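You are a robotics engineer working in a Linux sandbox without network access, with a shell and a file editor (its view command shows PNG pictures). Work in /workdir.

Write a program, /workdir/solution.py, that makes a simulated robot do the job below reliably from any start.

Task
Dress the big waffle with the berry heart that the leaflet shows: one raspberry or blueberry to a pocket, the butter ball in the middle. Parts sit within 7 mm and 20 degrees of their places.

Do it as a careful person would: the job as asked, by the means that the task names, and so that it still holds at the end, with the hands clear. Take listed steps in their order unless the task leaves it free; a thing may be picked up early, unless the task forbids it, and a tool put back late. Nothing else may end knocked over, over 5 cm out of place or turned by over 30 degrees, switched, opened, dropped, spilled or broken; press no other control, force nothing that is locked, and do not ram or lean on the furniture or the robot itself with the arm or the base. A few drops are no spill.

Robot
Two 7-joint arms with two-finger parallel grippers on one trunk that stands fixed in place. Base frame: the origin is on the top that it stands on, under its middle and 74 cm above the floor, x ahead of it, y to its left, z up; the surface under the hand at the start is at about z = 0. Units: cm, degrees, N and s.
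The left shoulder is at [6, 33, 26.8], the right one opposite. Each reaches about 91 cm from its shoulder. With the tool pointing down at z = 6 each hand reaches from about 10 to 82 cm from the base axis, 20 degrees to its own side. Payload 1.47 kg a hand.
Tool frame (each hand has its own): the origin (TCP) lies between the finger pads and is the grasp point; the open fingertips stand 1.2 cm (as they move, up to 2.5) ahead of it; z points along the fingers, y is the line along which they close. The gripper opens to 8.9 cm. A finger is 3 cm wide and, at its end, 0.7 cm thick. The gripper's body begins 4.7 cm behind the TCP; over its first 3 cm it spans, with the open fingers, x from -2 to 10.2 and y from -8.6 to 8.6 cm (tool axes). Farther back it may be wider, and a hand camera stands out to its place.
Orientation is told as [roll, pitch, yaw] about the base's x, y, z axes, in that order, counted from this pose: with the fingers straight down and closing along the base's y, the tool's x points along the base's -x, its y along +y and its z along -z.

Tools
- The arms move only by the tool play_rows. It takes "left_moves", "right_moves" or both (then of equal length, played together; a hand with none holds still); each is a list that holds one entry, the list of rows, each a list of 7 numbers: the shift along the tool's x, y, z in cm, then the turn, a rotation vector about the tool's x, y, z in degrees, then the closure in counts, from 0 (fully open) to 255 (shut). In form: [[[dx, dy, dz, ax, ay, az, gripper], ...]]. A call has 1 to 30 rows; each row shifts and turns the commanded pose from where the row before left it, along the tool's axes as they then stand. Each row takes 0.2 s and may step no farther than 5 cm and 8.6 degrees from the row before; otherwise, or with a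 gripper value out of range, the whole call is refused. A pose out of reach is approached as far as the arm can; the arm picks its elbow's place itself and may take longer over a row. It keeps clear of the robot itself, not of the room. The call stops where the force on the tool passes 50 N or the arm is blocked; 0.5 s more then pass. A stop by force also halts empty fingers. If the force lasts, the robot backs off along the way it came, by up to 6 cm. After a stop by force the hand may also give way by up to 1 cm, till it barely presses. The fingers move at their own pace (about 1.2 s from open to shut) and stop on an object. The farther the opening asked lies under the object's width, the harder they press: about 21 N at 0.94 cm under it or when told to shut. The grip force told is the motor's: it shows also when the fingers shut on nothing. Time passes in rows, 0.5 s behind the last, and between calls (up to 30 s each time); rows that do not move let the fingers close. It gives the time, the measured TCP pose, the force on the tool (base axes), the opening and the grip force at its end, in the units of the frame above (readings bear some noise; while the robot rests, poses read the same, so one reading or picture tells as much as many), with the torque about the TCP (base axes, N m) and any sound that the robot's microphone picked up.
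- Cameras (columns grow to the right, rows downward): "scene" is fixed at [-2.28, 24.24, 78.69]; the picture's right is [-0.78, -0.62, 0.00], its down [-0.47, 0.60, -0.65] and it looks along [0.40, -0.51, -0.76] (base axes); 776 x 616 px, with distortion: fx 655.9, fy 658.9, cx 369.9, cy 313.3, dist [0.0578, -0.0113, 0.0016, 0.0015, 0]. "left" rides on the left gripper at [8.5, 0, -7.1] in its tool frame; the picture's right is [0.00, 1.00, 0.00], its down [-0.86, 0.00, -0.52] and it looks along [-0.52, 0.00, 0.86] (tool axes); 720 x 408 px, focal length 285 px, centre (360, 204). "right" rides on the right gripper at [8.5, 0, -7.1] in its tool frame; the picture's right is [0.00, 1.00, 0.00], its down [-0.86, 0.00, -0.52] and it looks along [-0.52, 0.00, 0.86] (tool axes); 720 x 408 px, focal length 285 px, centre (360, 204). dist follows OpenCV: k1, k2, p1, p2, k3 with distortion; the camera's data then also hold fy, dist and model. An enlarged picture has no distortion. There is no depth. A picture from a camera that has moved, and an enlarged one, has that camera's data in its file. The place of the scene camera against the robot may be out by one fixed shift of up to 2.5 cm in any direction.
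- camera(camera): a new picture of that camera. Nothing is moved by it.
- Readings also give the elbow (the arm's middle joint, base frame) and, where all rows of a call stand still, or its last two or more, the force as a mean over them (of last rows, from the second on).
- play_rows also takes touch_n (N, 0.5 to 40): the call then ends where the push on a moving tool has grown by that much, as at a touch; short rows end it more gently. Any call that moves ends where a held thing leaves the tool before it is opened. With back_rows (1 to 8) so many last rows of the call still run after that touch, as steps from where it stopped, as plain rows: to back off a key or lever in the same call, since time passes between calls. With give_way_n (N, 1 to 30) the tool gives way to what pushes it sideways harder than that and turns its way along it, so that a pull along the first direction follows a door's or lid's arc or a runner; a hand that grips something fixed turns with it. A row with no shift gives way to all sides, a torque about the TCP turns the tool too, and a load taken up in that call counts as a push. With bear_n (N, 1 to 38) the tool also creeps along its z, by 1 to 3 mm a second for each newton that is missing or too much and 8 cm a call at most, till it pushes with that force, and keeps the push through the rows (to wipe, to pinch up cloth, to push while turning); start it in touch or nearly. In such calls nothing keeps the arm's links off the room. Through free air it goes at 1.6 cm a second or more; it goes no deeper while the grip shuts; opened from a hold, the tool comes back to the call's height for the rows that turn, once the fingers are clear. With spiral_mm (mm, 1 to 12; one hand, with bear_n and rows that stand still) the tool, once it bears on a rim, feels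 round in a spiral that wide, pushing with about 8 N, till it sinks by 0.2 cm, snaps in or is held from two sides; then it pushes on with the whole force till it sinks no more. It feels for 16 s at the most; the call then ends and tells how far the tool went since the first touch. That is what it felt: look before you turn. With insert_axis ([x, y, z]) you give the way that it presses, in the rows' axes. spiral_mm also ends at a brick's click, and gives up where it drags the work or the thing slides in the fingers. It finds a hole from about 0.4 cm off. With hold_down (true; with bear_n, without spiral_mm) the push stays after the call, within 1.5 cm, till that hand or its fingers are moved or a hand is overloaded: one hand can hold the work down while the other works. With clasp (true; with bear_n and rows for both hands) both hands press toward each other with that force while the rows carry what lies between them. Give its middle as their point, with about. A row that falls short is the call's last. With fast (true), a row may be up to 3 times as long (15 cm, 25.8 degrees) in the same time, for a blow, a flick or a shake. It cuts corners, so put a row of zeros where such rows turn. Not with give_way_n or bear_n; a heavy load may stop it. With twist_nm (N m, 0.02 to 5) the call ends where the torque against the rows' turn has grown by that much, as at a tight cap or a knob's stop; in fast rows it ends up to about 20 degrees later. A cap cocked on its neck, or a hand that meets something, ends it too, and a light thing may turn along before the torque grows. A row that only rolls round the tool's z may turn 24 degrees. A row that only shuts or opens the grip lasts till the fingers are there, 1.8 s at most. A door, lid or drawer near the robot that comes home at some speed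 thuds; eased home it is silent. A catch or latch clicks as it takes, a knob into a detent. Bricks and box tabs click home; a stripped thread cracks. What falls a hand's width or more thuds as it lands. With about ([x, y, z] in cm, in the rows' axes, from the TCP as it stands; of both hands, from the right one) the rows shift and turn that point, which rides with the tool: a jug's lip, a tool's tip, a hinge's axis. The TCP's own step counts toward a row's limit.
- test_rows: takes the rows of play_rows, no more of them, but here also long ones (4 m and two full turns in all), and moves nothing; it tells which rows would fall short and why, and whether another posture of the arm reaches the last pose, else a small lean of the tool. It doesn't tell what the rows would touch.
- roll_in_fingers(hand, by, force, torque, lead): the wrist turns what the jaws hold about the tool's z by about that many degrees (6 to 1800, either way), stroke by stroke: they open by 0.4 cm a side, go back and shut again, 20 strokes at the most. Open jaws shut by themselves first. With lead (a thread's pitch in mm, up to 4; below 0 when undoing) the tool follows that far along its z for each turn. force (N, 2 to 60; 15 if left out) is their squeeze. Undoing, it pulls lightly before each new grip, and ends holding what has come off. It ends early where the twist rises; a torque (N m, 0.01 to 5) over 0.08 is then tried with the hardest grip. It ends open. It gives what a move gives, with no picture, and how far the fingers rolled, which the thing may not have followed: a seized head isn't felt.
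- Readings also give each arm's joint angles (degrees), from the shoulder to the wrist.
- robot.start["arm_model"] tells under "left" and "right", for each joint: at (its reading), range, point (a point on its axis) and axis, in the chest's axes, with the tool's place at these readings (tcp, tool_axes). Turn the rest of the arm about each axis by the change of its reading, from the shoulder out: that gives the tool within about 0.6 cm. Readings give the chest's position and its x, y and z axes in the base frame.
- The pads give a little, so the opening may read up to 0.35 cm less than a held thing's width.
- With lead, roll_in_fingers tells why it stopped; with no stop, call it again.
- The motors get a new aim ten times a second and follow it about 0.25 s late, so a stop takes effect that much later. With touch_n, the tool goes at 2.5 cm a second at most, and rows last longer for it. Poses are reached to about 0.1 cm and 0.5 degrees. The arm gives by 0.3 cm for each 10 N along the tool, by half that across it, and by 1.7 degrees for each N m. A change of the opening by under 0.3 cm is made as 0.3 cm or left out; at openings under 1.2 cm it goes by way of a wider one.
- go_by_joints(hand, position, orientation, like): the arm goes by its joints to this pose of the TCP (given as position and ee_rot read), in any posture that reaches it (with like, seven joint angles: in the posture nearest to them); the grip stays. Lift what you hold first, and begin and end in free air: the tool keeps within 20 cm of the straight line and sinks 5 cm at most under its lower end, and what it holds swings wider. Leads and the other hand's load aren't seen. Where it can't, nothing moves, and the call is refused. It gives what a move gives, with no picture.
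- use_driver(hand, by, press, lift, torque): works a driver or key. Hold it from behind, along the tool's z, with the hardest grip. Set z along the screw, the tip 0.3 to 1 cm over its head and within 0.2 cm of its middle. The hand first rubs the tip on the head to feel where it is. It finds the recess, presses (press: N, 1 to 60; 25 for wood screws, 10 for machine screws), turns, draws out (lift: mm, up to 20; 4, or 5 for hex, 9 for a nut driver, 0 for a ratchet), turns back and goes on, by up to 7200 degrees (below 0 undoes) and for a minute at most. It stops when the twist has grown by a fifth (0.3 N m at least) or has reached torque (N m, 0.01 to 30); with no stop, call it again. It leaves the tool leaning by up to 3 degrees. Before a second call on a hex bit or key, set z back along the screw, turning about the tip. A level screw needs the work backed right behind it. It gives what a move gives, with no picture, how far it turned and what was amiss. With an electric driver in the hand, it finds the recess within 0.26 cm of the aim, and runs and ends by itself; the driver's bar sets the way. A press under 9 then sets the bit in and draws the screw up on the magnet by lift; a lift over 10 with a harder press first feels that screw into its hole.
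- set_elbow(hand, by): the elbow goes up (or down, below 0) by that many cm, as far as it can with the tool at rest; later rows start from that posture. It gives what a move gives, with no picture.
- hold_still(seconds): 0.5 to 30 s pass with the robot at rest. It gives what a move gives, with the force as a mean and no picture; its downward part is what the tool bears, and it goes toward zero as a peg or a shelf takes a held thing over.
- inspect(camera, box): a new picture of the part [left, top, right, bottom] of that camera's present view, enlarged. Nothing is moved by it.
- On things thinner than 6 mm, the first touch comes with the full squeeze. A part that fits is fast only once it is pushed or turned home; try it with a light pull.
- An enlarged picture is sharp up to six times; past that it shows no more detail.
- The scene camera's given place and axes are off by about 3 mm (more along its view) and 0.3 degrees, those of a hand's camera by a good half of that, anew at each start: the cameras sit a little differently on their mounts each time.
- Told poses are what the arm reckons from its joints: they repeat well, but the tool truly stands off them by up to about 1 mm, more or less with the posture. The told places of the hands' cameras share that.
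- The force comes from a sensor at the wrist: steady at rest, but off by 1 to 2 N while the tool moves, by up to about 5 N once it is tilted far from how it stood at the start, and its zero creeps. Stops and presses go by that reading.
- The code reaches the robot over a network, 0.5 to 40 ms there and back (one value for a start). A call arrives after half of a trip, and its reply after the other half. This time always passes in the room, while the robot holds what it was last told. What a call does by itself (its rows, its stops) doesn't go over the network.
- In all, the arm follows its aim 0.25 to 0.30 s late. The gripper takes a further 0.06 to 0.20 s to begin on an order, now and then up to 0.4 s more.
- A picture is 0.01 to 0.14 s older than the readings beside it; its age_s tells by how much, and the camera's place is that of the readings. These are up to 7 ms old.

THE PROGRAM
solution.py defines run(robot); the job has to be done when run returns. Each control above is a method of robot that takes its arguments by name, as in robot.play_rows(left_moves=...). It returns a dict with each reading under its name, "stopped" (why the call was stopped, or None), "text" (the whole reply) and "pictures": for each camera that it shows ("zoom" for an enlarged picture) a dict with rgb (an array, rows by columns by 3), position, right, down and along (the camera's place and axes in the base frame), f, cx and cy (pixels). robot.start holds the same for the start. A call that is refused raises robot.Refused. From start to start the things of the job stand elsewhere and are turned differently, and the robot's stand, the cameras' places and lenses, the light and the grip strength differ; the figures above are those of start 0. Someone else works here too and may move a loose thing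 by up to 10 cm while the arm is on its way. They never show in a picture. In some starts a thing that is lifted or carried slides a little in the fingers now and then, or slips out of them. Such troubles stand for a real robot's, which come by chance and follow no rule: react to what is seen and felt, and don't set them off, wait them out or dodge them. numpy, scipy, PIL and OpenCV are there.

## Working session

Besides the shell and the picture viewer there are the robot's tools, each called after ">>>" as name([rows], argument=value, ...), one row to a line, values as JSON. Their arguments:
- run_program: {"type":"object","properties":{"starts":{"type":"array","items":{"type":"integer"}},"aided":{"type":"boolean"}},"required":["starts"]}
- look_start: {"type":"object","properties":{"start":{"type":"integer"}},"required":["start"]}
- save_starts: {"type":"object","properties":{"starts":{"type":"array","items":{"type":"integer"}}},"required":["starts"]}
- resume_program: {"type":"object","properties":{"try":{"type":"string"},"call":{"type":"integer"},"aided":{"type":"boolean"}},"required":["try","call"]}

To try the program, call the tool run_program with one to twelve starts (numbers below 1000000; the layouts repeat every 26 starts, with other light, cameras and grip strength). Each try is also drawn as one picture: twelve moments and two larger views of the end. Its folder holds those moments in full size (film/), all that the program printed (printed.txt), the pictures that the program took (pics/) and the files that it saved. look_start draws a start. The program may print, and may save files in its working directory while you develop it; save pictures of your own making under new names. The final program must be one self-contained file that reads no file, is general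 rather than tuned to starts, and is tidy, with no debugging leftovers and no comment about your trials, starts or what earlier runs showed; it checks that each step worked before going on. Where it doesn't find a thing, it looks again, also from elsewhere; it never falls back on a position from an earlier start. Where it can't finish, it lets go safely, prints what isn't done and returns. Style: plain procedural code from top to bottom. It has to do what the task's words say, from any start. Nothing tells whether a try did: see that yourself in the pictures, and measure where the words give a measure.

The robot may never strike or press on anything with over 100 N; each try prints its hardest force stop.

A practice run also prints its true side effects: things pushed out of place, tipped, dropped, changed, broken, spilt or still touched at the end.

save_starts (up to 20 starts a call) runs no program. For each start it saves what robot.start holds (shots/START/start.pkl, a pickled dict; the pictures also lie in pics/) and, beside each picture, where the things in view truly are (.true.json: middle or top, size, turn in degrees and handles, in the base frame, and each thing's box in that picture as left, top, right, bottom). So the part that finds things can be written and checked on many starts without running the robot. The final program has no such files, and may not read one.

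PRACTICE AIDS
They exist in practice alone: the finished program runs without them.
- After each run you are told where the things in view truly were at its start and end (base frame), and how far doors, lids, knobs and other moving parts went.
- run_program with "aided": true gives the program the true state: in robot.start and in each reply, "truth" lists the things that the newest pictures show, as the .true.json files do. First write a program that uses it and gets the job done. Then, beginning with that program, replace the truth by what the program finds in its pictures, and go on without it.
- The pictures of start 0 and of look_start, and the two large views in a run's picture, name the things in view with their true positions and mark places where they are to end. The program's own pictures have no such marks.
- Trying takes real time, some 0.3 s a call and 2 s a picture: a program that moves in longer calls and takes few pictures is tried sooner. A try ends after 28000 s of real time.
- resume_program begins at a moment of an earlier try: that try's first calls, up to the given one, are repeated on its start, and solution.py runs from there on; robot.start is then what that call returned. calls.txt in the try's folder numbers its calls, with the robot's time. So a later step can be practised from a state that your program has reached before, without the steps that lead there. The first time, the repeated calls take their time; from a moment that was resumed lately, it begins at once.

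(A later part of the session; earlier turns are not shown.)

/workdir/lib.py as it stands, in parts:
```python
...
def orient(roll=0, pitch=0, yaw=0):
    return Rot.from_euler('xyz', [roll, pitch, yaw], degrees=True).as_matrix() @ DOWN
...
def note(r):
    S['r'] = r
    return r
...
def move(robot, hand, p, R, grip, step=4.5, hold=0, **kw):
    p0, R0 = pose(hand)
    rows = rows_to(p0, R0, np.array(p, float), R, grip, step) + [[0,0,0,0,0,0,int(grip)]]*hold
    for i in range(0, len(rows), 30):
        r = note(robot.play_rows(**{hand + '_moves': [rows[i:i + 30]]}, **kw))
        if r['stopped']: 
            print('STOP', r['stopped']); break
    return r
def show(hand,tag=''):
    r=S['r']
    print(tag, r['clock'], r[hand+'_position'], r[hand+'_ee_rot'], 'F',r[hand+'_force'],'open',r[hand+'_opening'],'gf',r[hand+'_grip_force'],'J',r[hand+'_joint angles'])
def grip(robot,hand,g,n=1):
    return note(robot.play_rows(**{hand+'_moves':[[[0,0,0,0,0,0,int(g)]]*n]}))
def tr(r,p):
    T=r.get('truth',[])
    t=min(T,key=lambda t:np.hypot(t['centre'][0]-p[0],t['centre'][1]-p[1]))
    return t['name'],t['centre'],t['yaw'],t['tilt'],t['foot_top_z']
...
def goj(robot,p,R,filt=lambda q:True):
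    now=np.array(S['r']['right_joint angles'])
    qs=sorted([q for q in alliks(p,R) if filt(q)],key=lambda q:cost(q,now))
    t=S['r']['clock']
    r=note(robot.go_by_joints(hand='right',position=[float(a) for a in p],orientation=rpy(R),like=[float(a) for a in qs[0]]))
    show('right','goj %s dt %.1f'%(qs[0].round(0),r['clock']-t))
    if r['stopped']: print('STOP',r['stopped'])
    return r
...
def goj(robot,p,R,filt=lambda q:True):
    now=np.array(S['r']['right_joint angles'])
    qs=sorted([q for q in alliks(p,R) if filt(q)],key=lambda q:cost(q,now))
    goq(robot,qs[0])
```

View /workdir/v/a.png

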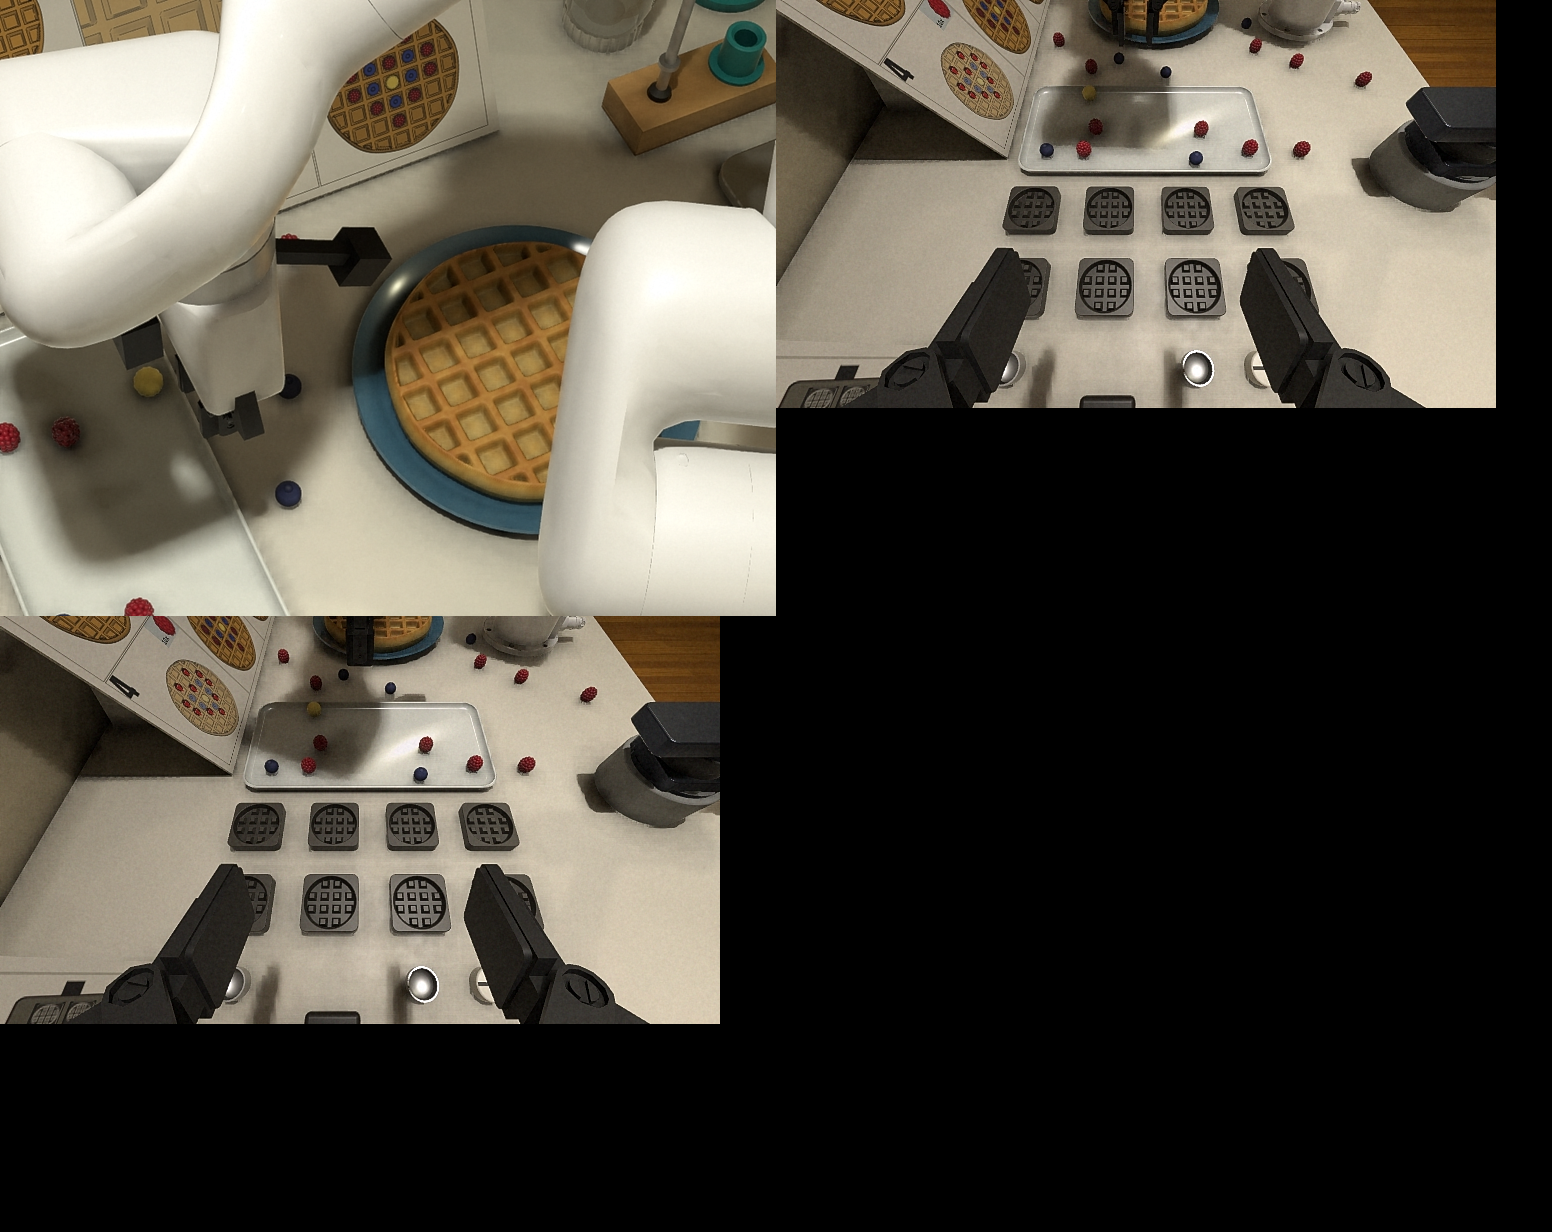

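```bash
cd /workdir && ls && cat lib.py && cat dev.py && cat mont.py && ls runs shots/0 shots/0/pics && nproc
```

```text
body.py
dev.py
lib.py
mont.py
pics
runs
shots
solution.py
start0
v
import numpy as np, cv2
from scipy.spatial.transform import Rotation as Rot
DOWN = np.diag([-1.0, 1.0, -1.0])
def orient(roll=0, pitch=0, yaw=0):
    return Rot.from_euler('xyz', [roll, pitch, yaw], degrees=True).as_matrix() @ DOWN
S = {}
def note(r):
    S['r'] = r
    return r
def pose(hand):
    r = S['r']
    return np.array(r[hand + '_position'], float), orient(*r[hand + '_ee_rot'])
def rows_to(p0, R0, p1, R1, grip, step=4.5, turn=8.0):
    rv = Rot.from_matrix(R0.T @ R1).as_rotvec(degrees=True)
    n = max(1, int(np.ceil(max(np.linalg.norm(p1 - p0) / step, np.linalg.norm(rv) / turn))))
    rows = []
    R = R0
    for i in range(n):
        rows.append([*map(float, R.T @ (p1 - p0) / n), *map(float, rv / n), int(grip)])
        R = R @ Rot.from_rotvec(rv / n, degrees=True).as_matrix()
    return rows
def move(robot, hand, p, R, grip, step=4.5, hold=0, **kw):
    p0, R0 = pose(hand)
    rows = rows_to(p0, R0, np.array(p, float), R, grip, step) + [[0,0,0,0,0,0,int(grip)]]*hold
    for i in range(0, len(rows), 30):
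        r = note(robot.play_rows(**{hand + '_moves': [rows[i:i + 30]]}, **kw))
        if r['stopped']: 
            print('STOP', r['stopped']); break
    return r
def show(hand,tag=''):
    r=S['r']
    print(tag, r['clock'], r[hand+'_position'], r[hand+'_ee_rot'], 'F',r[hand+'_force'],'open',r[hand+'_opening'],'gf',r[hand+'_grip_force'],'J',r[hand+'_joint angles'])
def grip(robot,hand,g,n=1):
    return note(robot.play_rows(**{hand+'_moves':[[[0,0,0,0,0,0,int(g)]]*n]}))
def tr(r,p):
    T=r.get('truth',[])
    t=min(T,key=lambda t:np.hypot(t['centre'][0]-p[0],t['centre'][1]-p[1]))
    return t['name'],t['centre'],t['yaw'],t['tilt'],t['foot_top_z']
SH=np.array([6,-33,26.8]); U=np.array([5.25,0,29.3]); F=np.array([-7.75,0,34.25]); HND=np.array([-7.6,0,24.68]); T0=np.diag([-1.,-1,1])
LO=np.array([-175,-116,-175,-3,-175,-95,-175]); HI=np.array([175,118,175,181,175,178,175])
def ry(a):
    c,s=np.cos(np.radians(a)),np.sin(np.radians(a)); return np.array([[c,0,s],[0,1,0],[-s,0,c]])
def rz(a):
    c,s=np.cos(np.radians(a)),np.sin(np.radians(a)); return np.array([[c,-s,0],[s,c,0],[0,0,1]])
def fk(q):
    R3=rz(q[0])@ry(q[1])@rz(q[2]); R4=R3@ry(q[3]); R6=R4@rz(q[4])@ry(q[5])
    E=SH+R3@U; W=E+R4@F
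    return W+R6@HND, R6@rz(q[6])@T0, E, W
def ik(p,R,q7):
    R6=R@T0@rz(-q7); d=np.array(p)-R6@HND-SH; L=np.linalg.norm(d)
    c=(L*L-U@U-F@F)/(2*np.linalg.norm(U)*np.linalg.norm(F))
    if abs(c)>1: return []
    q4=np.degrees(np.arccos(c)+np.arctan2(U[0],U[2])-np.arctan2(F[0],F[2]))
    v=(U+ry(q4)@F)/L; a=ry(q4)[:,2]; n=d/L; y6=R6[:,1]
    ca=v@a; b=a-ca*v; sa=np.linalg.norm(b); b/=sa
    e1=y6-(y6@n)*n; m=np.linalg.norm(e1); e1/=m; e2=np.cross(n,e1)
    k=-ca*(y6@n)/(sa*m)
    if abs(k)>1: return []
    out=[]
    for s in (1,-1):
        w=k*e1+s*np.sqrt(1-k*k)*e2
        R3=np.column_stack([n,w,np.cross(n,w)])@np.array([v,b,np.cross(v,b)])
        M=(R3@ry(q4)).T@R6
        q5=np.degrees(np.arctan2(-M[0,1],M[1,1])); q6=np.degrees(np.arctan2(-M[2,0],M[2,2]))
        for t in (1,-1):
            q=np.array([np.degrees(np.arctan2(t*R3[1,2],t*R3[0,2])),t*np.degrees(np.arccos(R3[2,2])),np.degrees(np.arctan2(t*R3[2,1],-t*R3[2,0])),q4,q5,q6,q7])
            if (q>LO+2).all() and (q<HI-2).all(): out.append(q)
    return out
def alliks(p,R,step=5):
    return [q for q7 in np.arange(-170,171,step) for q in ik(p,R,q7)]
def rpy(R):
    return [float(a) for a in Rot.from_matrix(R@DOWN).as_euler('xyz',degrees=True)]
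def cost(q,now):
    P,R,E,W=fk(q)
    return (max(0,q[3]-158)*0.5)**2+(max(0,52-E[2])*0.4)**2+((np.maximum(0,np.abs(q-(LO+HI)/2)-(HI-LO)/2+20)*0.2)**2).sum()+np.abs(q-now).max()*0.02+np.abs(q-now).sum()*0.005
def goj(robot,p,R,filt=lambda q:True):
    now=np.array(S['r']['right_joint angles'])
    qs=sorted([q for q in alliks(p,R) if filt(q)],key=lambda q:cost(q,now))
    t=S['r']['clock']
    r=note(robot.go_by_joints(hand='right',position=[float(a) for a in p],orientation=rpy(R),like=[float(a) for a in qs[0]]))
    show('right','goj %s dt %.1f'%(qs[0].round(0),r['clock']-t))
    if r['stopped']: print('STOP',r['stopped'])
    return r
def longrows(hand,poses,g=170):
    p0,R0=pose(hand); rows=[]
    for p,R in poses:
        p=np.array(p,float)
        rows.append([*map(float,R0.T@(p-p0)),*map(float,Rot.from_matrix(R0.T@R).as_rotvec(degrees=True)),g])
        p0,R0=p,R
    return rows
def test(robot,hand,poses,g=170):
    return robot.test_rows(**{hand+'_moves':[longrows(hand,poses,g)]})['text']
def goq(robot,goal):
    a=np.array(S['r']['right_joint angles']); n=int(np.ceil(np.abs(goal-a).max()/50))
    for k in range(1,n+1):
        q=a+(goal-a)*k/n; p,R,_,_=fk(q); t=S['r']['clock']
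        r=note(robot.go_by_joints(hand='right',position=[float(a) for a in p],orientation=rpy(R),like=[float(a) for a in q]))
        show('right','goq %s dt %.1f'%(q.round(0),r['clock']-t))
def goj(robot,p,R,filt=lambda q:True):
    now=np.array(S['r']['right_joint angles'])
    qs=sorted([q for q in alliks(p,R) if filt(q)],key=lambda q:cost(q,now))
    goq(robot,qs[0])
import json,cv2,numpy as np,pickle
from mont import mont
def load(path):
    d=json.load(open(path.replace('.png','.json')))
    for k in ('position','right','down','along','dist'):
        if k in d: d[k]=np.array(d[k],float)
    d['rgb']=cv2.imread(path)[...,::-1].copy()
    return d
def proj(pic,P):
    d=np.asarray(P,float)-pic['position']
    z=d@pic['along']; x=d@pic['right']/z; y=d@pic['down']/z
    if pic.get('dist') is not None:
        k1,k2,p1,p2,k3=pic['dist']; r2=x*x+y*y; g=1+k1*r2+k2*r2**2+k3*r2**3
        x,y=x*g+2*p1*x*y+p2*(r2+2*x*x),y*g+p1*(r2+2*y*y)+2*p2*x*y
    return np.stack([pic['cx']+pic['f']*x,pic['cy']+pic.get('fy',pic['f'])*y],-1)
def rect(pic,c,half,z,s=30):
    n=int(2*half*s); a=(np.arange(n)-(n-1)/2)/s
    X,Y=np.meshgrid(c[0]-a,c[1]-a,indexing='ij')
    uv=(proj(pic,np.stack([X,Y,np.full_like(X,z)],-1))-0.5).astype(np.float32)
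    return cv2.remap(pic['rgb'],uv[...,0],uv[...,1],cv2.INTER_LINEAR)
def save(name,rgb): cv2.imwrite(name,np.ascontiguousarray(rgb[...,::-1]))
def truth(s):
    th={}
    for c in ['scene','left','right']:
        for t in json.load(open(f'shots/{s}/pics/000_{c}.true.json'))['things']:
            th[(t['name'],tuple(t['centre']))]=t
    return list(th.values())
import cv2,sys,numpy as np
def mont(files,out,cols,scale=1.0):
    ims=[cv2.imread(f) if isinstance(f,str) else f for f in files]
    h=max(i.shape[0] for i in ims); w=max(i.shape[1] for i in ims)
    rows=(len(ims)+cols-1)//cols
    M=np.zeros((rows*h,cols*w,3),np.uint8)
    for k,i in enumerate(ims):
        M[k//cols*h:k//cols*h+i.shape[0],k%cols*w:k%cols*w+i.shape[1]]=i
    if scale!=1: M=cv2.resize(M,None,fx=scale,fy=scale,interpolation=cv2.INTER_AREA)
    cv2.imwrite(out,M)
if __name__=='__main__':
    mont(sys.argv[4:],sys.argv[1],int(sys.argv[2]),float(sys.argv[3]))
runs:
002_start1
004_start0
005_start0
006_start0
007_start0
008_start0
009_start0
010_start0
011_start11
012_start11

shots/0:
pics
start.pkl

shots/0/pics:
000_left.json
000_left.png
000_left.true.json
000_right.json
000_right.png
000_right.true.json
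000_scene.json
000_scene.png
000_scene.true.json
2
```

```bash
cd /workdir && cat body.py; cat shots/0/pics/000_scene.true.json | head -c 3000; echo; cat shots/0/pics/000_scene.json; cat shots/0/pics/000_right.json
```

```text
import re
def run(robot):
    note(robot.start)
    H='right'
    r=move(robot,'left',[30,45,32],orient(0,0,30),0)
    r=move(robot,H,[38,-25,25],orient(0,0,0),180); show(H)
    r=goj(robot,[30,-18,14],orient(0,0,50),lambda q:q[5]<0 and q[4]>0 and q[1]>0)
    for g in (180,200):
      for th,z in ((40,0.8),(50,0.8),(50,3),(60,0.8)):
        line=''
        for az in (-20,-10,0,10,20,30,45,57,70,90):
            R=orient(0,th,az); u=np.array([np.cos(np.radians(az)),np.sin(np.radians(az)),0])
            def at(r): return np.array([6,-33,z])+u*r-R@[-0.9,0,2.2]
            txt=test(robot,H,[(at(20)+[0,0,7],R),(at(14),R),(at(6),R)],g)
            m=re.search(r'row (\d): (.*?); short by ([\d.]+) cm and ([\d.]+)',txt)
            line+=' %d:%s'%(az,'%.1f'%(6+float(m[3])) if m and m[1]=='3' else 'row'+m[1])
        print(g,th,z,line)
    for th in (-10,-15,-20,-25):
      for dy in (150,165,180,195,210):
        line=''
        for az in (-10,10,30,57):
            R=orient(0,th,az+dy); u=np.array([np.cos(np.radians(az)),np.sin(np.radians(az)),0])
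            def at(r): return np.array([6,-33,0.8])+u*r-R@[0,0,2.3]
            txt=test(robot,H,[([30,-18,14],orient(0,0,120)),(at(22)+[0,0,7],R),(at(16),R),(at(6),R)],180)
            m=re.search(r'row (\d): (.*?); short by ([\d.]+) cm and ([\d.]+)',txt)
            line+=' %d:%s'%(az,'%.1f/%s'%(6+float(m[3]),m[4]) if m and m[1]=='4' else 'row'+m[1]+m[2][:10])
        print(th,dy,line)
    move(robot,H,[34,-15,10],orient(0,0,90),180); show(H)
    robot.inspect(camera='scene',box=[250,100,600,420])
    move(robot,'left',[34,18,18],orient(0,60,90),0); show('left')
    robot.camera(camera='left')
    move(robot,H,[34,-15,10],orient(0,0,0),180); show(H)
    robot.camera(camera='left')
{"time_s": 0.0, "things": [{"name": "raspberry", "centre": [30.7, -9.3, 1.4], "size": [1.9, 1.8, 2.0], "yaw": -169.0, "tilt": 0, "foot_top_z": [0.4, 2.4], "box": [320, 406, 334, 421]}, {"name": "raspberry", "centre": [36.4, -7.5, 1.4], "size": [1.9, 1.8, 2.0], "yaw": 130.0, "tilt": 0, "foot_top_z": [0.4, 2.4], "box": [280, 392, 294, 407]}, {"name": "raspberry", "centre": [43.9, -12.8, 1.4], "size": [1.9, 1.8, 2.0], "yaw": -148.0, "tilt": 0, "foot_top_z": [0.4, 2.4], "box": [267, 341, 280, 355]}, {"name": "blueberry", "centre": [47.8, -25.8, 0.8], "size": [1.7, 1.6, 1.5], "yaw": 51.0, "tilt": 0, "foot_top_z": [0.0, 1.5], "box": [308, 282, 319, 293]}, {"name": "raspberry", "centre": [19.2, -30.5, 1.0], "size": [1.9, 1.8, 2.0], "yaw": 38.0, "tilt": 0, "foot_top_z": [0.0, 2.0], "box": [477, 352, 490, 366]}, {"name": "blueberry", "centre": [11.4, -0.7, 0.8], "size": [1.7, 1.6, 1.5], "yaw": 92.0, "tilt": 0, "foot_top_z": [0.0, 1.5], "box": [398, 548, 413, 564]}, {"name": "raspberry", "centre": [37.4, -25.5, 1.0], "size": [1.9, 1.8, 2.0], "yaw": 162.0, "tilt": 0, "foot_top_z": [0.0, 2.0], "box": [357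, 312, 370, 326]}, {"name": "raspberry", "centre": [50.5, -31.7, 1.0], "size": [1.9, 1.8, 2.0], "yaw": 103.0, "tilt": 0, "foot_top_z": [0.0, 2.0], "box": [319, 251, 330, 264]}, {"name": "blueberry", "centre": [30.1, -15.8, 1.2], "size": [1.7, 1.6, 1.5], "yaw": 19.0, "tilt": 0, "foot_top_z": [0.4, 1.9], "box": [355, 378, 367, 391]}, {"name": "butter ball", "centre": [50.1, -8.4, 1.3], "size": [1.9, 1.8, 1.8], "yaw": 136.0, "tilt": 0, "foot_top_z": [0.4, 2.2], "box": [214, 339, 228, 353]}, {"name": "blueberry", "centre": [41.4, -25.2, 0.8], "size": [1.7, 1.6, 1.5], "yaw": 12.0, "tilt": 0, "foot_top_z": [0.0, 1.5], "box": [336, 302, 347, 314]}, {"name": "raspberry", "centre": [26.2, -17.5, 1.4], "size": [1.9, 1.8, 2.0], "yaw": 85.0, "tilt": 0, "foot_top_z": [0.4, 2.4], "box": [384, 383, 397, 398]}, {"name": "raspberry", "centre": [16.9, -9.0, 1.0], "size": [1.9, 1.8, 2.0], "yaw": 85.0, "tilt": 0, "foot_top_z": [0.0, 2.0], "box": [402, 468, 417, 484]}, {"name": "blueberry", "centre": [40.3, -12.3, 1.2], "size": [1.7, 1.6, 1.5], "yaw": -44.0, "tilt": 0, "foot_top_z": [0.4, 1.9], "box": [284, 357, 295, 370]}, {"name": "raspberry", "centre": [30.2, -24.3, 1.0], "size": [1.9, 1.8, 2.0], "yaw": 12.0, "tilt": 0, "foot_top_z": [0.0, 2.0], "box": [391, 341, 403, 355]}, {"name": "raspberry", "centre": [50.5, -12.8, 1.4], "size": [1.9, 1.8, 2.0], "yaw": -162.0, "tilt": 0, "foot_top_z": [0.4, 2.4], "box": [235, 319, 248, 333]}]}
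{"position": [-2.28, 24.24, 78.69], "right": [-0.7832, -0.6218, 0.0], "down": [-0.4743, 0.5974, -0.6467], "along": [0.4021, -0.5065, -0.7627], "f": 655.9, "cx": 369.9, "cy": 313.3, "fy": 658.9, "dist": [0.0578, -0.0113, 0.0016, 0.0015, 0], "model": "radial", "age_s": 0.036}{"position": [31.97, -49.52, 39.48], "right": [0.0014, 1.0, 0.0009], "down": [0.856, -0.0016, 0.5169], "along": [0.5169, 0.0001, -0.856], "f": 285.2, "cx": 360.0, "cy": 204.0, "age_s": 0.03}
```

```bash
cd /workdir && python3 mont.py v/ov0.png 2 1.0 shots/0/pics/000_scene.png shots/11/pics/000_scene.png shots/17/pics/000_scene.png shots/25/pics/000_scene.png; ls runs/008_start0/pics | head -50; cat runs/008_start0/calls.txt | head -30
```

```text
000_left.json
000_left.png
000_right.json
000_right.png
000_scene.json
000_scene.png
012_right.json
012_right.png
015_right.json
015_right.png
018_right.json
018_right.png
026_right.json
026_right.png
030_right.json
030_right.png
033_right.json
033_right.png
042_right.json
042_right.png
045_right.json
045_right.png
048_right.json
048_right.png
057_right.json
057_right.png
060_right.json
060_right.png
064_right.json
064_right.png
072_right.json
072_right.png
075_right.json
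075_right.png
079_right.json
079_right.png
087_right.json
087_right.png
090_right.json
090_right.png
094_right.json
094_right.png
102_right.json
102_right.png
105_right.json
105_right.png
109_right.json
109_right.png
117_right.json
117_right.png
1 3.2 s play_rows
2 5.7 s play_rows
3 9.3 s go_by_joints
4 11.1 s play_rows
5 12.2 s play_rows
6 13.3 s play_rows
7 15.1 s play_rows
8 17.4 s play_rows
9 17.4 s camera
10 18.4 s play_rows
11 19.3 s play_rows
12 19.3 s camera
13 20.3 s play_rows
14 21.0 s play_rows
15 21.0 s camera
16 22.0 s play_rows
17 23.5 s play_rows
18 24.7 s play_rows
19 25.6 s play_rows
20 26.6 s play_rows
21 28.1 s play_rows
22 28.1 s camera
23 29.2 s play_rows
24 30.2 s play_rows
25 30.2 s camera
26 31.1 s play_rows
27 31.9 s play_rows
28 31.9 s camera
29 33.0 s play_rows
30 34.7 s play_rows
```

View /workdir/v/ov0.png

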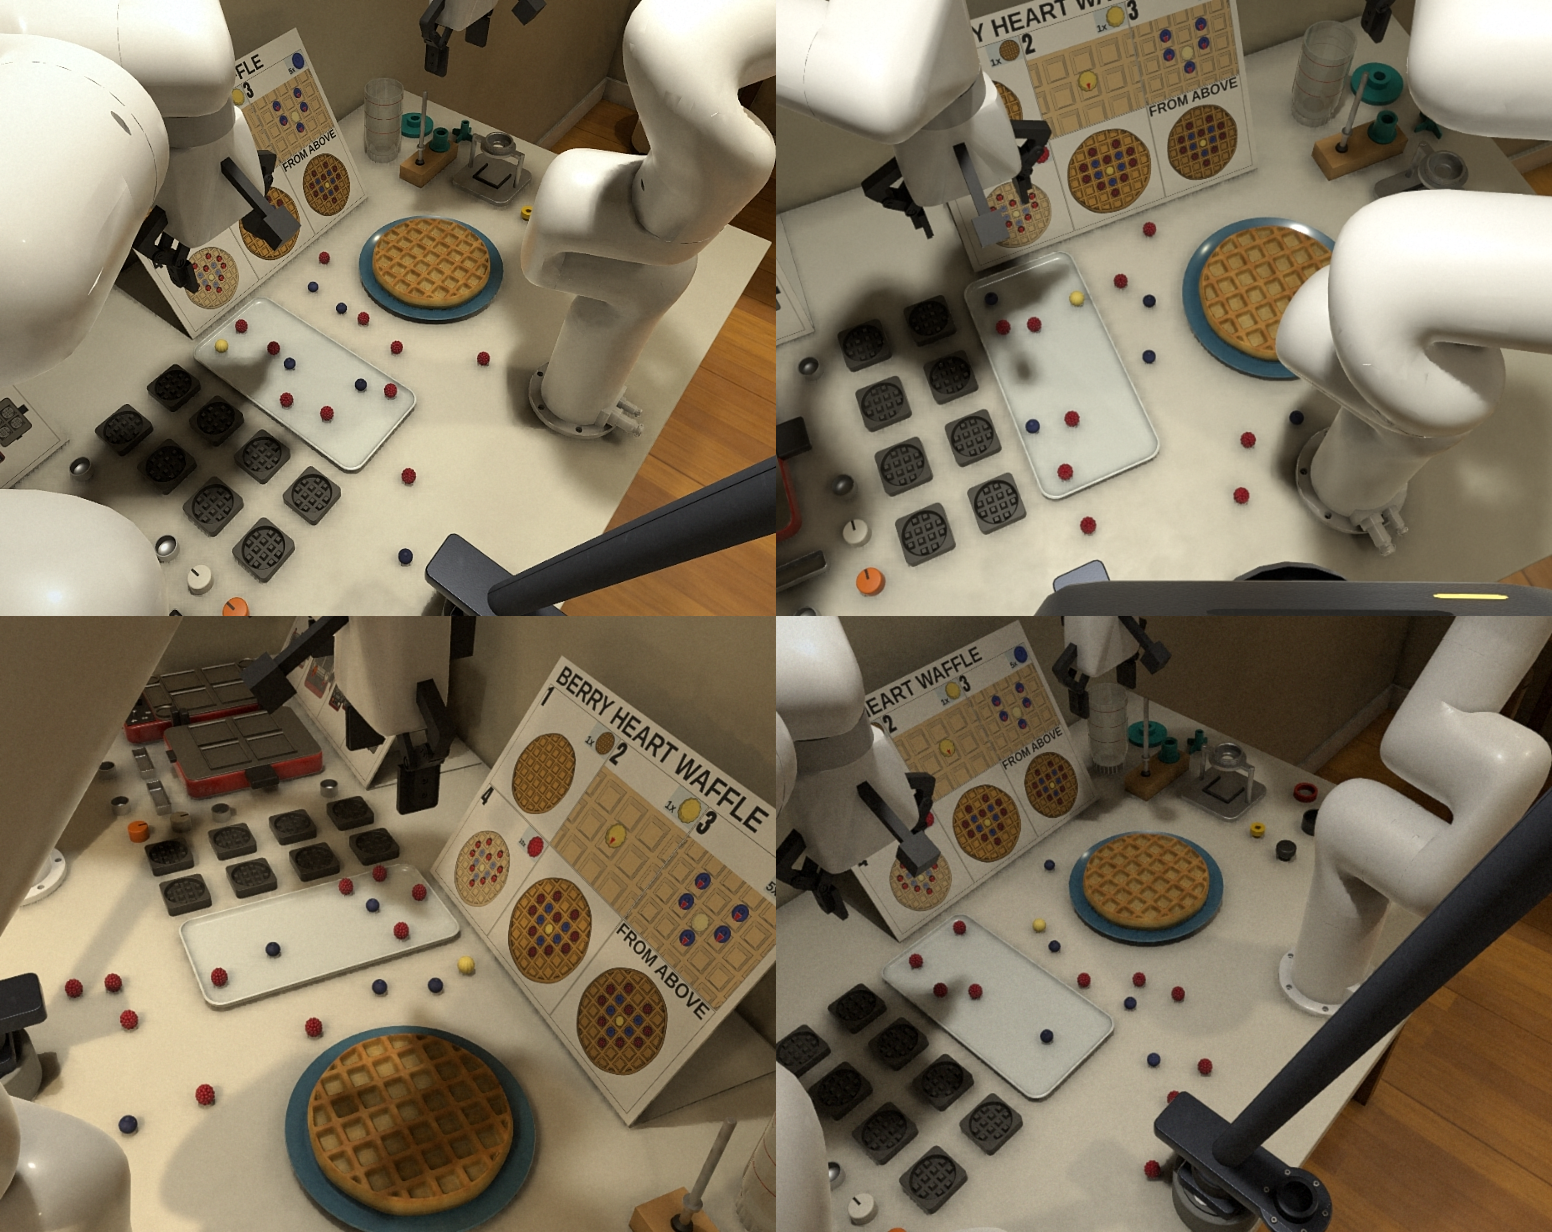

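```bash
cd /workdir && cat > body.py <<'EOF'
def run(robot):
    note(robot.start)
    H='right'
    r=move(robot,'left',[30,45,32],orient(0,0,30),0)
    r=move(robot,H,[38,-25,25],orient(0,0,0),170); show(H)
    r=goj(robot,[30,-18,14],orient(0,0,30),lambda q:q[5]<0 and q[4]>0 and q[1]>0)
    G={'raspberry':210,'blueberry':215,'butter ball':209}
    def look(p):
        r=robot.camera(camera='right'); return tr(r,p),r['pictures']['right']
    def zoom(pic,c):
        d=np.array(c)-pic['position']; z=d@np.array(pic['along'])
        u=pic['cx']+pic['f']*(d@np.array(pic['right']))/z; v=pic['cy']+pic['f']*(d@np.array(pic['down']))/z
        robot.inspect(camera='right',box=[int(u-60),int(v-34),int(u+60),int(v+34)])
    for p0,tests in (([30.2,-24.3],[(20,0.1),(35,0.1),(50,0.1)]),([41.4,-25.2],[(20,0.1),(35,0.1),(50,0.1)]),([50.1,-8.4],[(20,0.1),(35,0.1),(50,0.1)]),([16.9,-9],[(0,3),(0,7)]),([30.1,-15.8],[(0,3),(0,7)])):
        p=np.array(p0)
        for th,h in tests:
            R=orient(0,0,0) if th else orient(0,0,40)
            move(robot,H,[p[0]+1.5,p[1],8],R,170)
            t,pic=look(p); c=np.array(t[1]); print('before',t); zoom(pic,c)
            off=np.array([-0.8 if th else 0,0,2.23])
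            move(robot,H,c-R@off+[0,0,3],R,170)
            move(robot,H,c-R@off,R,170,step=1.5)
            g=G[t[0]]; grip(robot,H,g); show(H,'grip')
            move(robot,H,c-R@off+[0,0,5],R,g)
            R2=orient(0,th,0) if th else R
            d=c.copy()
            if t[0]=='butter ball': d=np.array([24,-24,0.9]); move(robot,H,d-R@off+[0,0,6],R,g)
            move(robot,H,d-R2@off+[0,0,5],R2,g)
            move(robot,H,d-R2@off+[0,0,h+0.1],R2,g,step=1.5); show(H,'set')
            grip(robot,H,175); robot.hold_still(seconds=2)
            move(robot,H,d-R2@off+[0,0,8],R2,170)
            t,pic=look(d); print('after',th,h,t); p=np.array(t[1][:2])
        move(robot,H,[p[0]+1.5,p[1],8],R,170)
        t,pic=look(p); zoom(pic,t[1])
EOF
cat lib.py body.py > solution.py
```

```text
(no output)
```

>>> run_program(starts=[0], aided=true)

```text
start 0: the program ran to its end; ended at 190 s after 192 calls; force stops 0; side effects: none; picture: runs/013_start0/film.png
truly, at the start (base frame, cm): raspberry middle [30.7, -9.3, 1.4], turned -169.0 degrees; raspberry middle [36.4, -7.5, 1.4], turned 130.0 degrees; raspberry middle [43.9, -12.8, 1.4], turned -148.0 degrees; blueberry middle [47.8, -25.8, 0.8], turned 51.0 degrees; raspberry middle [19.2, -30.5, 1.0], turned 38.0 degrees; blueberry middle [11.4, -0.7, 0.8], turned 92.0 degrees; raspberry middle [37.4, -25.5, 1.0], turned 162.0 degrees; raspberry middle [50.5, -31.7, 1.0], turned 103.0 degrees; blueberry middle [30.1, -15.8, 1.2], turned 19.0 degrees; butter ball middle [50.1, -8.4, 1.3], turned 136.0 degrees; blueberry middle [41.4, -25.2, 0.8], turned 12.0 degrees; raspberry middle [26.2, -17.5, 1.4], turned 85.0 degrees; raspberry middle [16.9, -9.0, 1.0], turned 85.0 degrees; blueberry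 middle [40.3, -12.3, 1.2], turned -44.0 degrees; raspberry middle [30.2, -24.3, 1.0], turned 12.0 degrees; raspberry middle [50.5, -12.8, 1.4], turned -162.0 degrees
truly, at the end (base frame, cm): raspberry middle [30.5, -8.8, 1.4], turned -169.0 degrees; raspberry middle [36.2, -7.1, 1.4], turned 130.0 degrees; raspberry middle [43.7, -12.5, 1.4], turned -149.0 degrees; blueberry middle [47.8, -25.8, 0.8], turned 51.0 degrees; raspberry middle [19.2, -30.5, 1.0], turned 38.0 degrees; blueberry middle [11.4, -0.7, 0.8], turned 92.0 degrees; raspberry middle [37.4, -25.5, 1.0], turned 162.0 degrees; raspberry middle [50.5, -31.7, 1.0], turned 103.0 degrees; blueberry middle [33.3, -18.0, 1.2], turned 114.0 degrees; butter ball middle [24.0, -24.1, 0.9], turned 68.0 degrees; blueberry middle [40.5, -23.3, 0.8], turned -64.0 degrees; raspberry middle [25.9, -17.0, 1.4], turned 84.0 degrees; raspberry middle [15.5, -7.6, 0.9], turned -29.0 degrees; blueberry middle [40.1, -12.0, 1.2], turned -45.0 degrees; raspberry middle [30.7, -23.9, 1.0], turned -149.0 degrees; raspberry middle [50.3, -12.6, 1.4], turned -163.0 degrees
9, -46.1, 54.2]
after 20 0.1 ('butter ball', [23.6, -24.1, 0.9], 137.0, 0, [0.0, 1.8])
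before ('butter ball', [23.6, -24.1, 0.9], 137.0, 0, [0.0, 1.8])
grip 115.6 [22.7, -24.06, 3.18] [0.1, 0.0, 0.1] F [-0.2, 0.2, 0.0] open 1.82 gf 2.3 J [-56.2, 13.1, 95.5, 157.8, 150.0, -26.6, 66.6]
set 120.2 [24.59, -24.01, 3.32] [-0.2, 35.0, 0.1] F [-1.0, -0.1, 0.7] open 1.82 gf 2.5 J [-32.6, 53.5, 61.1, 127.7, 147.6, -62.6, 54.9]
after 35 0.1 ('butter ball', [24.9, -23.8, 0.9], 100.0, 90, [-0.4, 2.2])
before ('butter ball', [24.9, -23.8, 0.9], 100.0, 90, [-0.4, 2.2])
grip 130.2 [23.99, -23.8, 3.06] [-0.2, 0.2, 0.1] F [-0.2, 0.0, 0.1] open 1.88 gf 5.0 J [-47.5, 13.9, 85.8, 155.3, 148.5, -27.5, 66.6]
set 135.2 [25.19, -24.06, 3.12] [0.1, 50.1, 0.1] F [-0.5, 0.2, 0.2] open 1.88 gf 4.6 J [-28.1, 65.6, 54.9, 114.6, 151.8, -75.0, 49.2]
after 50 0.1 ('butter ball', [24.0, -24.1, 0.9], 68.0, 131, [-0.7, 2.4])
before ('raspberry', [16.9, -9.0, 1.0], 85.0, 0, [0.0, 2.0])
grip 146.2 [16.92, -8.98, 3.19] [-0.1, 0.1, 40.1] F [-0.2, 0.0, -0.1] open 1.72 gf 2.3 J [10.4, 22.3, 67.1, 143.9, 140.6, -33.6, 70.2]
set 148.9 [16.84, -8.93, 6.35] [-0.1, 0.1, 40.1] F [-0.1, 0.3, 0.0] open 1.72 gf 2.5 J [0.1, 19.2, 76.7, 142.1, 148.5, -37.8, 61.9]
after 0 3 ('raspberry', [17.1, -9.2, 1.0], 79.0, 0, [0.0, 2.0])
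before ('raspberry', [17.1, -9.2, 1.0], 79.0, 0, [0.0, 2.0])
grip 156.9 [17.04, -9.16, 3.24] [0.4, 0.0, 40.1] F [0.1, 0.5, 0.3] open 1.72 gf 2.0 J [9.1, 21.5, 67.3, 144.2, 142.0, -32.8, 67.9]
set 159.7 [17.07, -9.26, 10.26] [-0.1, 0.0, 39.7] F [-0.2, 0.2, -0.3] open 1.72 gf 2.3 J [-17.8, 16.7, 93.4, 140.3, 155.2, -43.5, 54.6]
after 0 7 ('raspberry', [15.5, -7.6, 0.9], -29.0, 87, [-0.1, 1.9])
before ('blueberry', [30.1, -15.8, 1.2], 19.0, 0, [0.4, 1.9])
grip 170.7 [30.04, -15.85, 3.38] [-0.2, 0.1, 40.2] F [-0.1, -0.1, -0.2] open 1.58 gf 3.3 J [-16.6, 28.5, 65.5, 138.0, 135.3, -38.4, 43.6]
set 173.3 [30.05, -15.81, 6.49] [-0.2, -0.1, 39.9] F [-0.4, 0.2, -0.2] open 1.58 gf 4.0 J [-23.7, 25.7, 72.6, 136.5, 141.5, -42.1, 37.8]
after 0 3 ('blueberry', [32.9, -17.6, 1.2], 118.0, 127, [0.1, 2.3])
before ('blueberry', [32.9, -17.6, 1.2], 118.0, 127, [0.1, 2.3])
grip 182.0 [33.0, -17.58, 3.6] [-0.2, 0.2, 40.2] F [1.6, -2.1, 5.9] open 1.65 gf 4.3 J [-20.7, 30.9, 64.2, 134.4, 134.6, -40.8, 37.2]
set 184.6 [32.88, -17.64, 10.44] [-0.3, -0.3, 40.3] F [-0.4, 0.3, -0.5] open 1.58 gf 3.9 J [-35.1, 25.1, 79.2, 131.5, 145.8, -48.6, 26.8]
after 0 7 ('blueberry', [33.3, -18.0, 1.2], 114.0, 127, [-0.2, 2.6])
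```

```bash
cd /workdir && grep -E "before|after" runs/013_start0/printed.txt; ls runs/013_start0/pics/*zoom*.png; python3 mont.py v/z.png 3 0.7 runs/013_start0/pics/*zoom*.png
```

```text
before ('raspberry', [30.2, -24.3, 1.0], 12.0, 0, [0.0, 2.0])
after 20 0.1 ('raspberry', [29.8, -24.3, 1.0], 12.0, 0, [0.0, 2.0])
before ('raspberry', [29.8, -24.3, 1.0], 12.0, 0, [0.0, 2.0])
after 35 0.1 ('raspberry', [30.8, -23.7, 0.9], -114.0, 109, [-0.6, 2.3])
before ('raspberry', [30.8, -23.7, 0.9], -114.0, 109, [-0.6, 2.3])
after 50 0.1 ('raspberry', [30.7, -23.9, 1.0], -149.0, 145, [-0.5, 2.5])
before ('blueberry', [41.4, -25.2, 0.8], 12.0, 0, [0.0, 1.5])
after 20 0.1 ('blueberry', [41.1, -25.2, 0.8], 11.0, 0, [0.0, 1.5])
before ('blueberry', [41.1, -25.2, 0.8], 11.0, 0, [0.0, 1.5])
after 35 0.1 ('blueberry', [41.2, -24.9, 0.8], -8.0, 55, [-0.5, 2.1])
before ('blueberry', [41.2, -24.9, 0.8], -8.0, 55, [-0.5, 2.1])
after 50 0.1 ('blueberry', [40.5, -23.3, 0.8], -64.0, 90, [0.0, 1.6])
before ('butter ball', [50.1, -8.4, 1.3], 136.0, 0, [0.4, 2.2])
after 20 0.1 ('butter ball', [23.6, -24.1, 0.9], 137.0, 0, [0.0, 1.8])
before ('butter ball', [23.6, -24.1, 0.9], 137.0, 0, [0.0, 1.8])
after 35 0.1 ('butter ball', [24.9, -23.8, 0.9], 100.0, 90, [-0.4, 2.2])
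before ('butter ball', [24.9, -23.8, 0.9], 100.0, 90, [-0.4, 2.2])
after 50 0.1 ('butter ball', [24.0, -24.1, 0.9], 68.0, 131, [-0.7, 2.4])
before ('raspberry', [16.9, -9.0, 1.0], 85.0, 0, [0.0, 2.0])
after 0 3 ('raspberry', [17.1, -9.2, 1.0], 79.0, 0, [0.0, 2.0])
before ('raspberry', [17.1, -9.2, 1.0], 79.0, 0, [0.0, 2.0])
after 0 7 ('raspberry', [15.5, -7.6, 0.9], -29.0, 87, [-0.1, 1.9])
before ('blueberry', [30.1, -15.8, 1.2], 19.0, 0, [0.4, 1.9])
after 0 3 ('blueberry', [32.9, -17.6, 1.2], 118.0, 127, [0.1, 2.3])
before ('blueberry', [32.9, -17.6, 1.2], 118.0, 127, [0.1, 2.3])
after 0 7 ('blueberry', [33.3, -18.0, 1.2], 114.0, 127, [-0.2, 2.6])
runs/013_start0/pics/010_zoom.png
runs/013_start0/pics/025_zoom.png
runs/013_start0/pics/041_zoom.png
runs/013_start0/pics/056_zoom.png
runs/013_start0/pics/059_zoom.png
runs/013_start0/pics/074_zoom.png
runs/013_start0/pics/090_zoom.png
runs/013_start0/pics/105_zoom.png
runs/013_start0/pics/108_zoom.png
runs/013_start0/pics/125_zoom.png
runs/013_start0/pics/141_zoom.png
runs/013_start0/pics/157_zoom.png
runs/013_start0/pics/160_zoom.png
runs/013_start0/pics/174_zoom.png
runs/013_start0/pics/188_zoom.png
runs/013_start0/pics/192_zoom.png
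runs/013_start0/pics/206_zoom.png
runs/013_start0/pics/220_zoom.png
```

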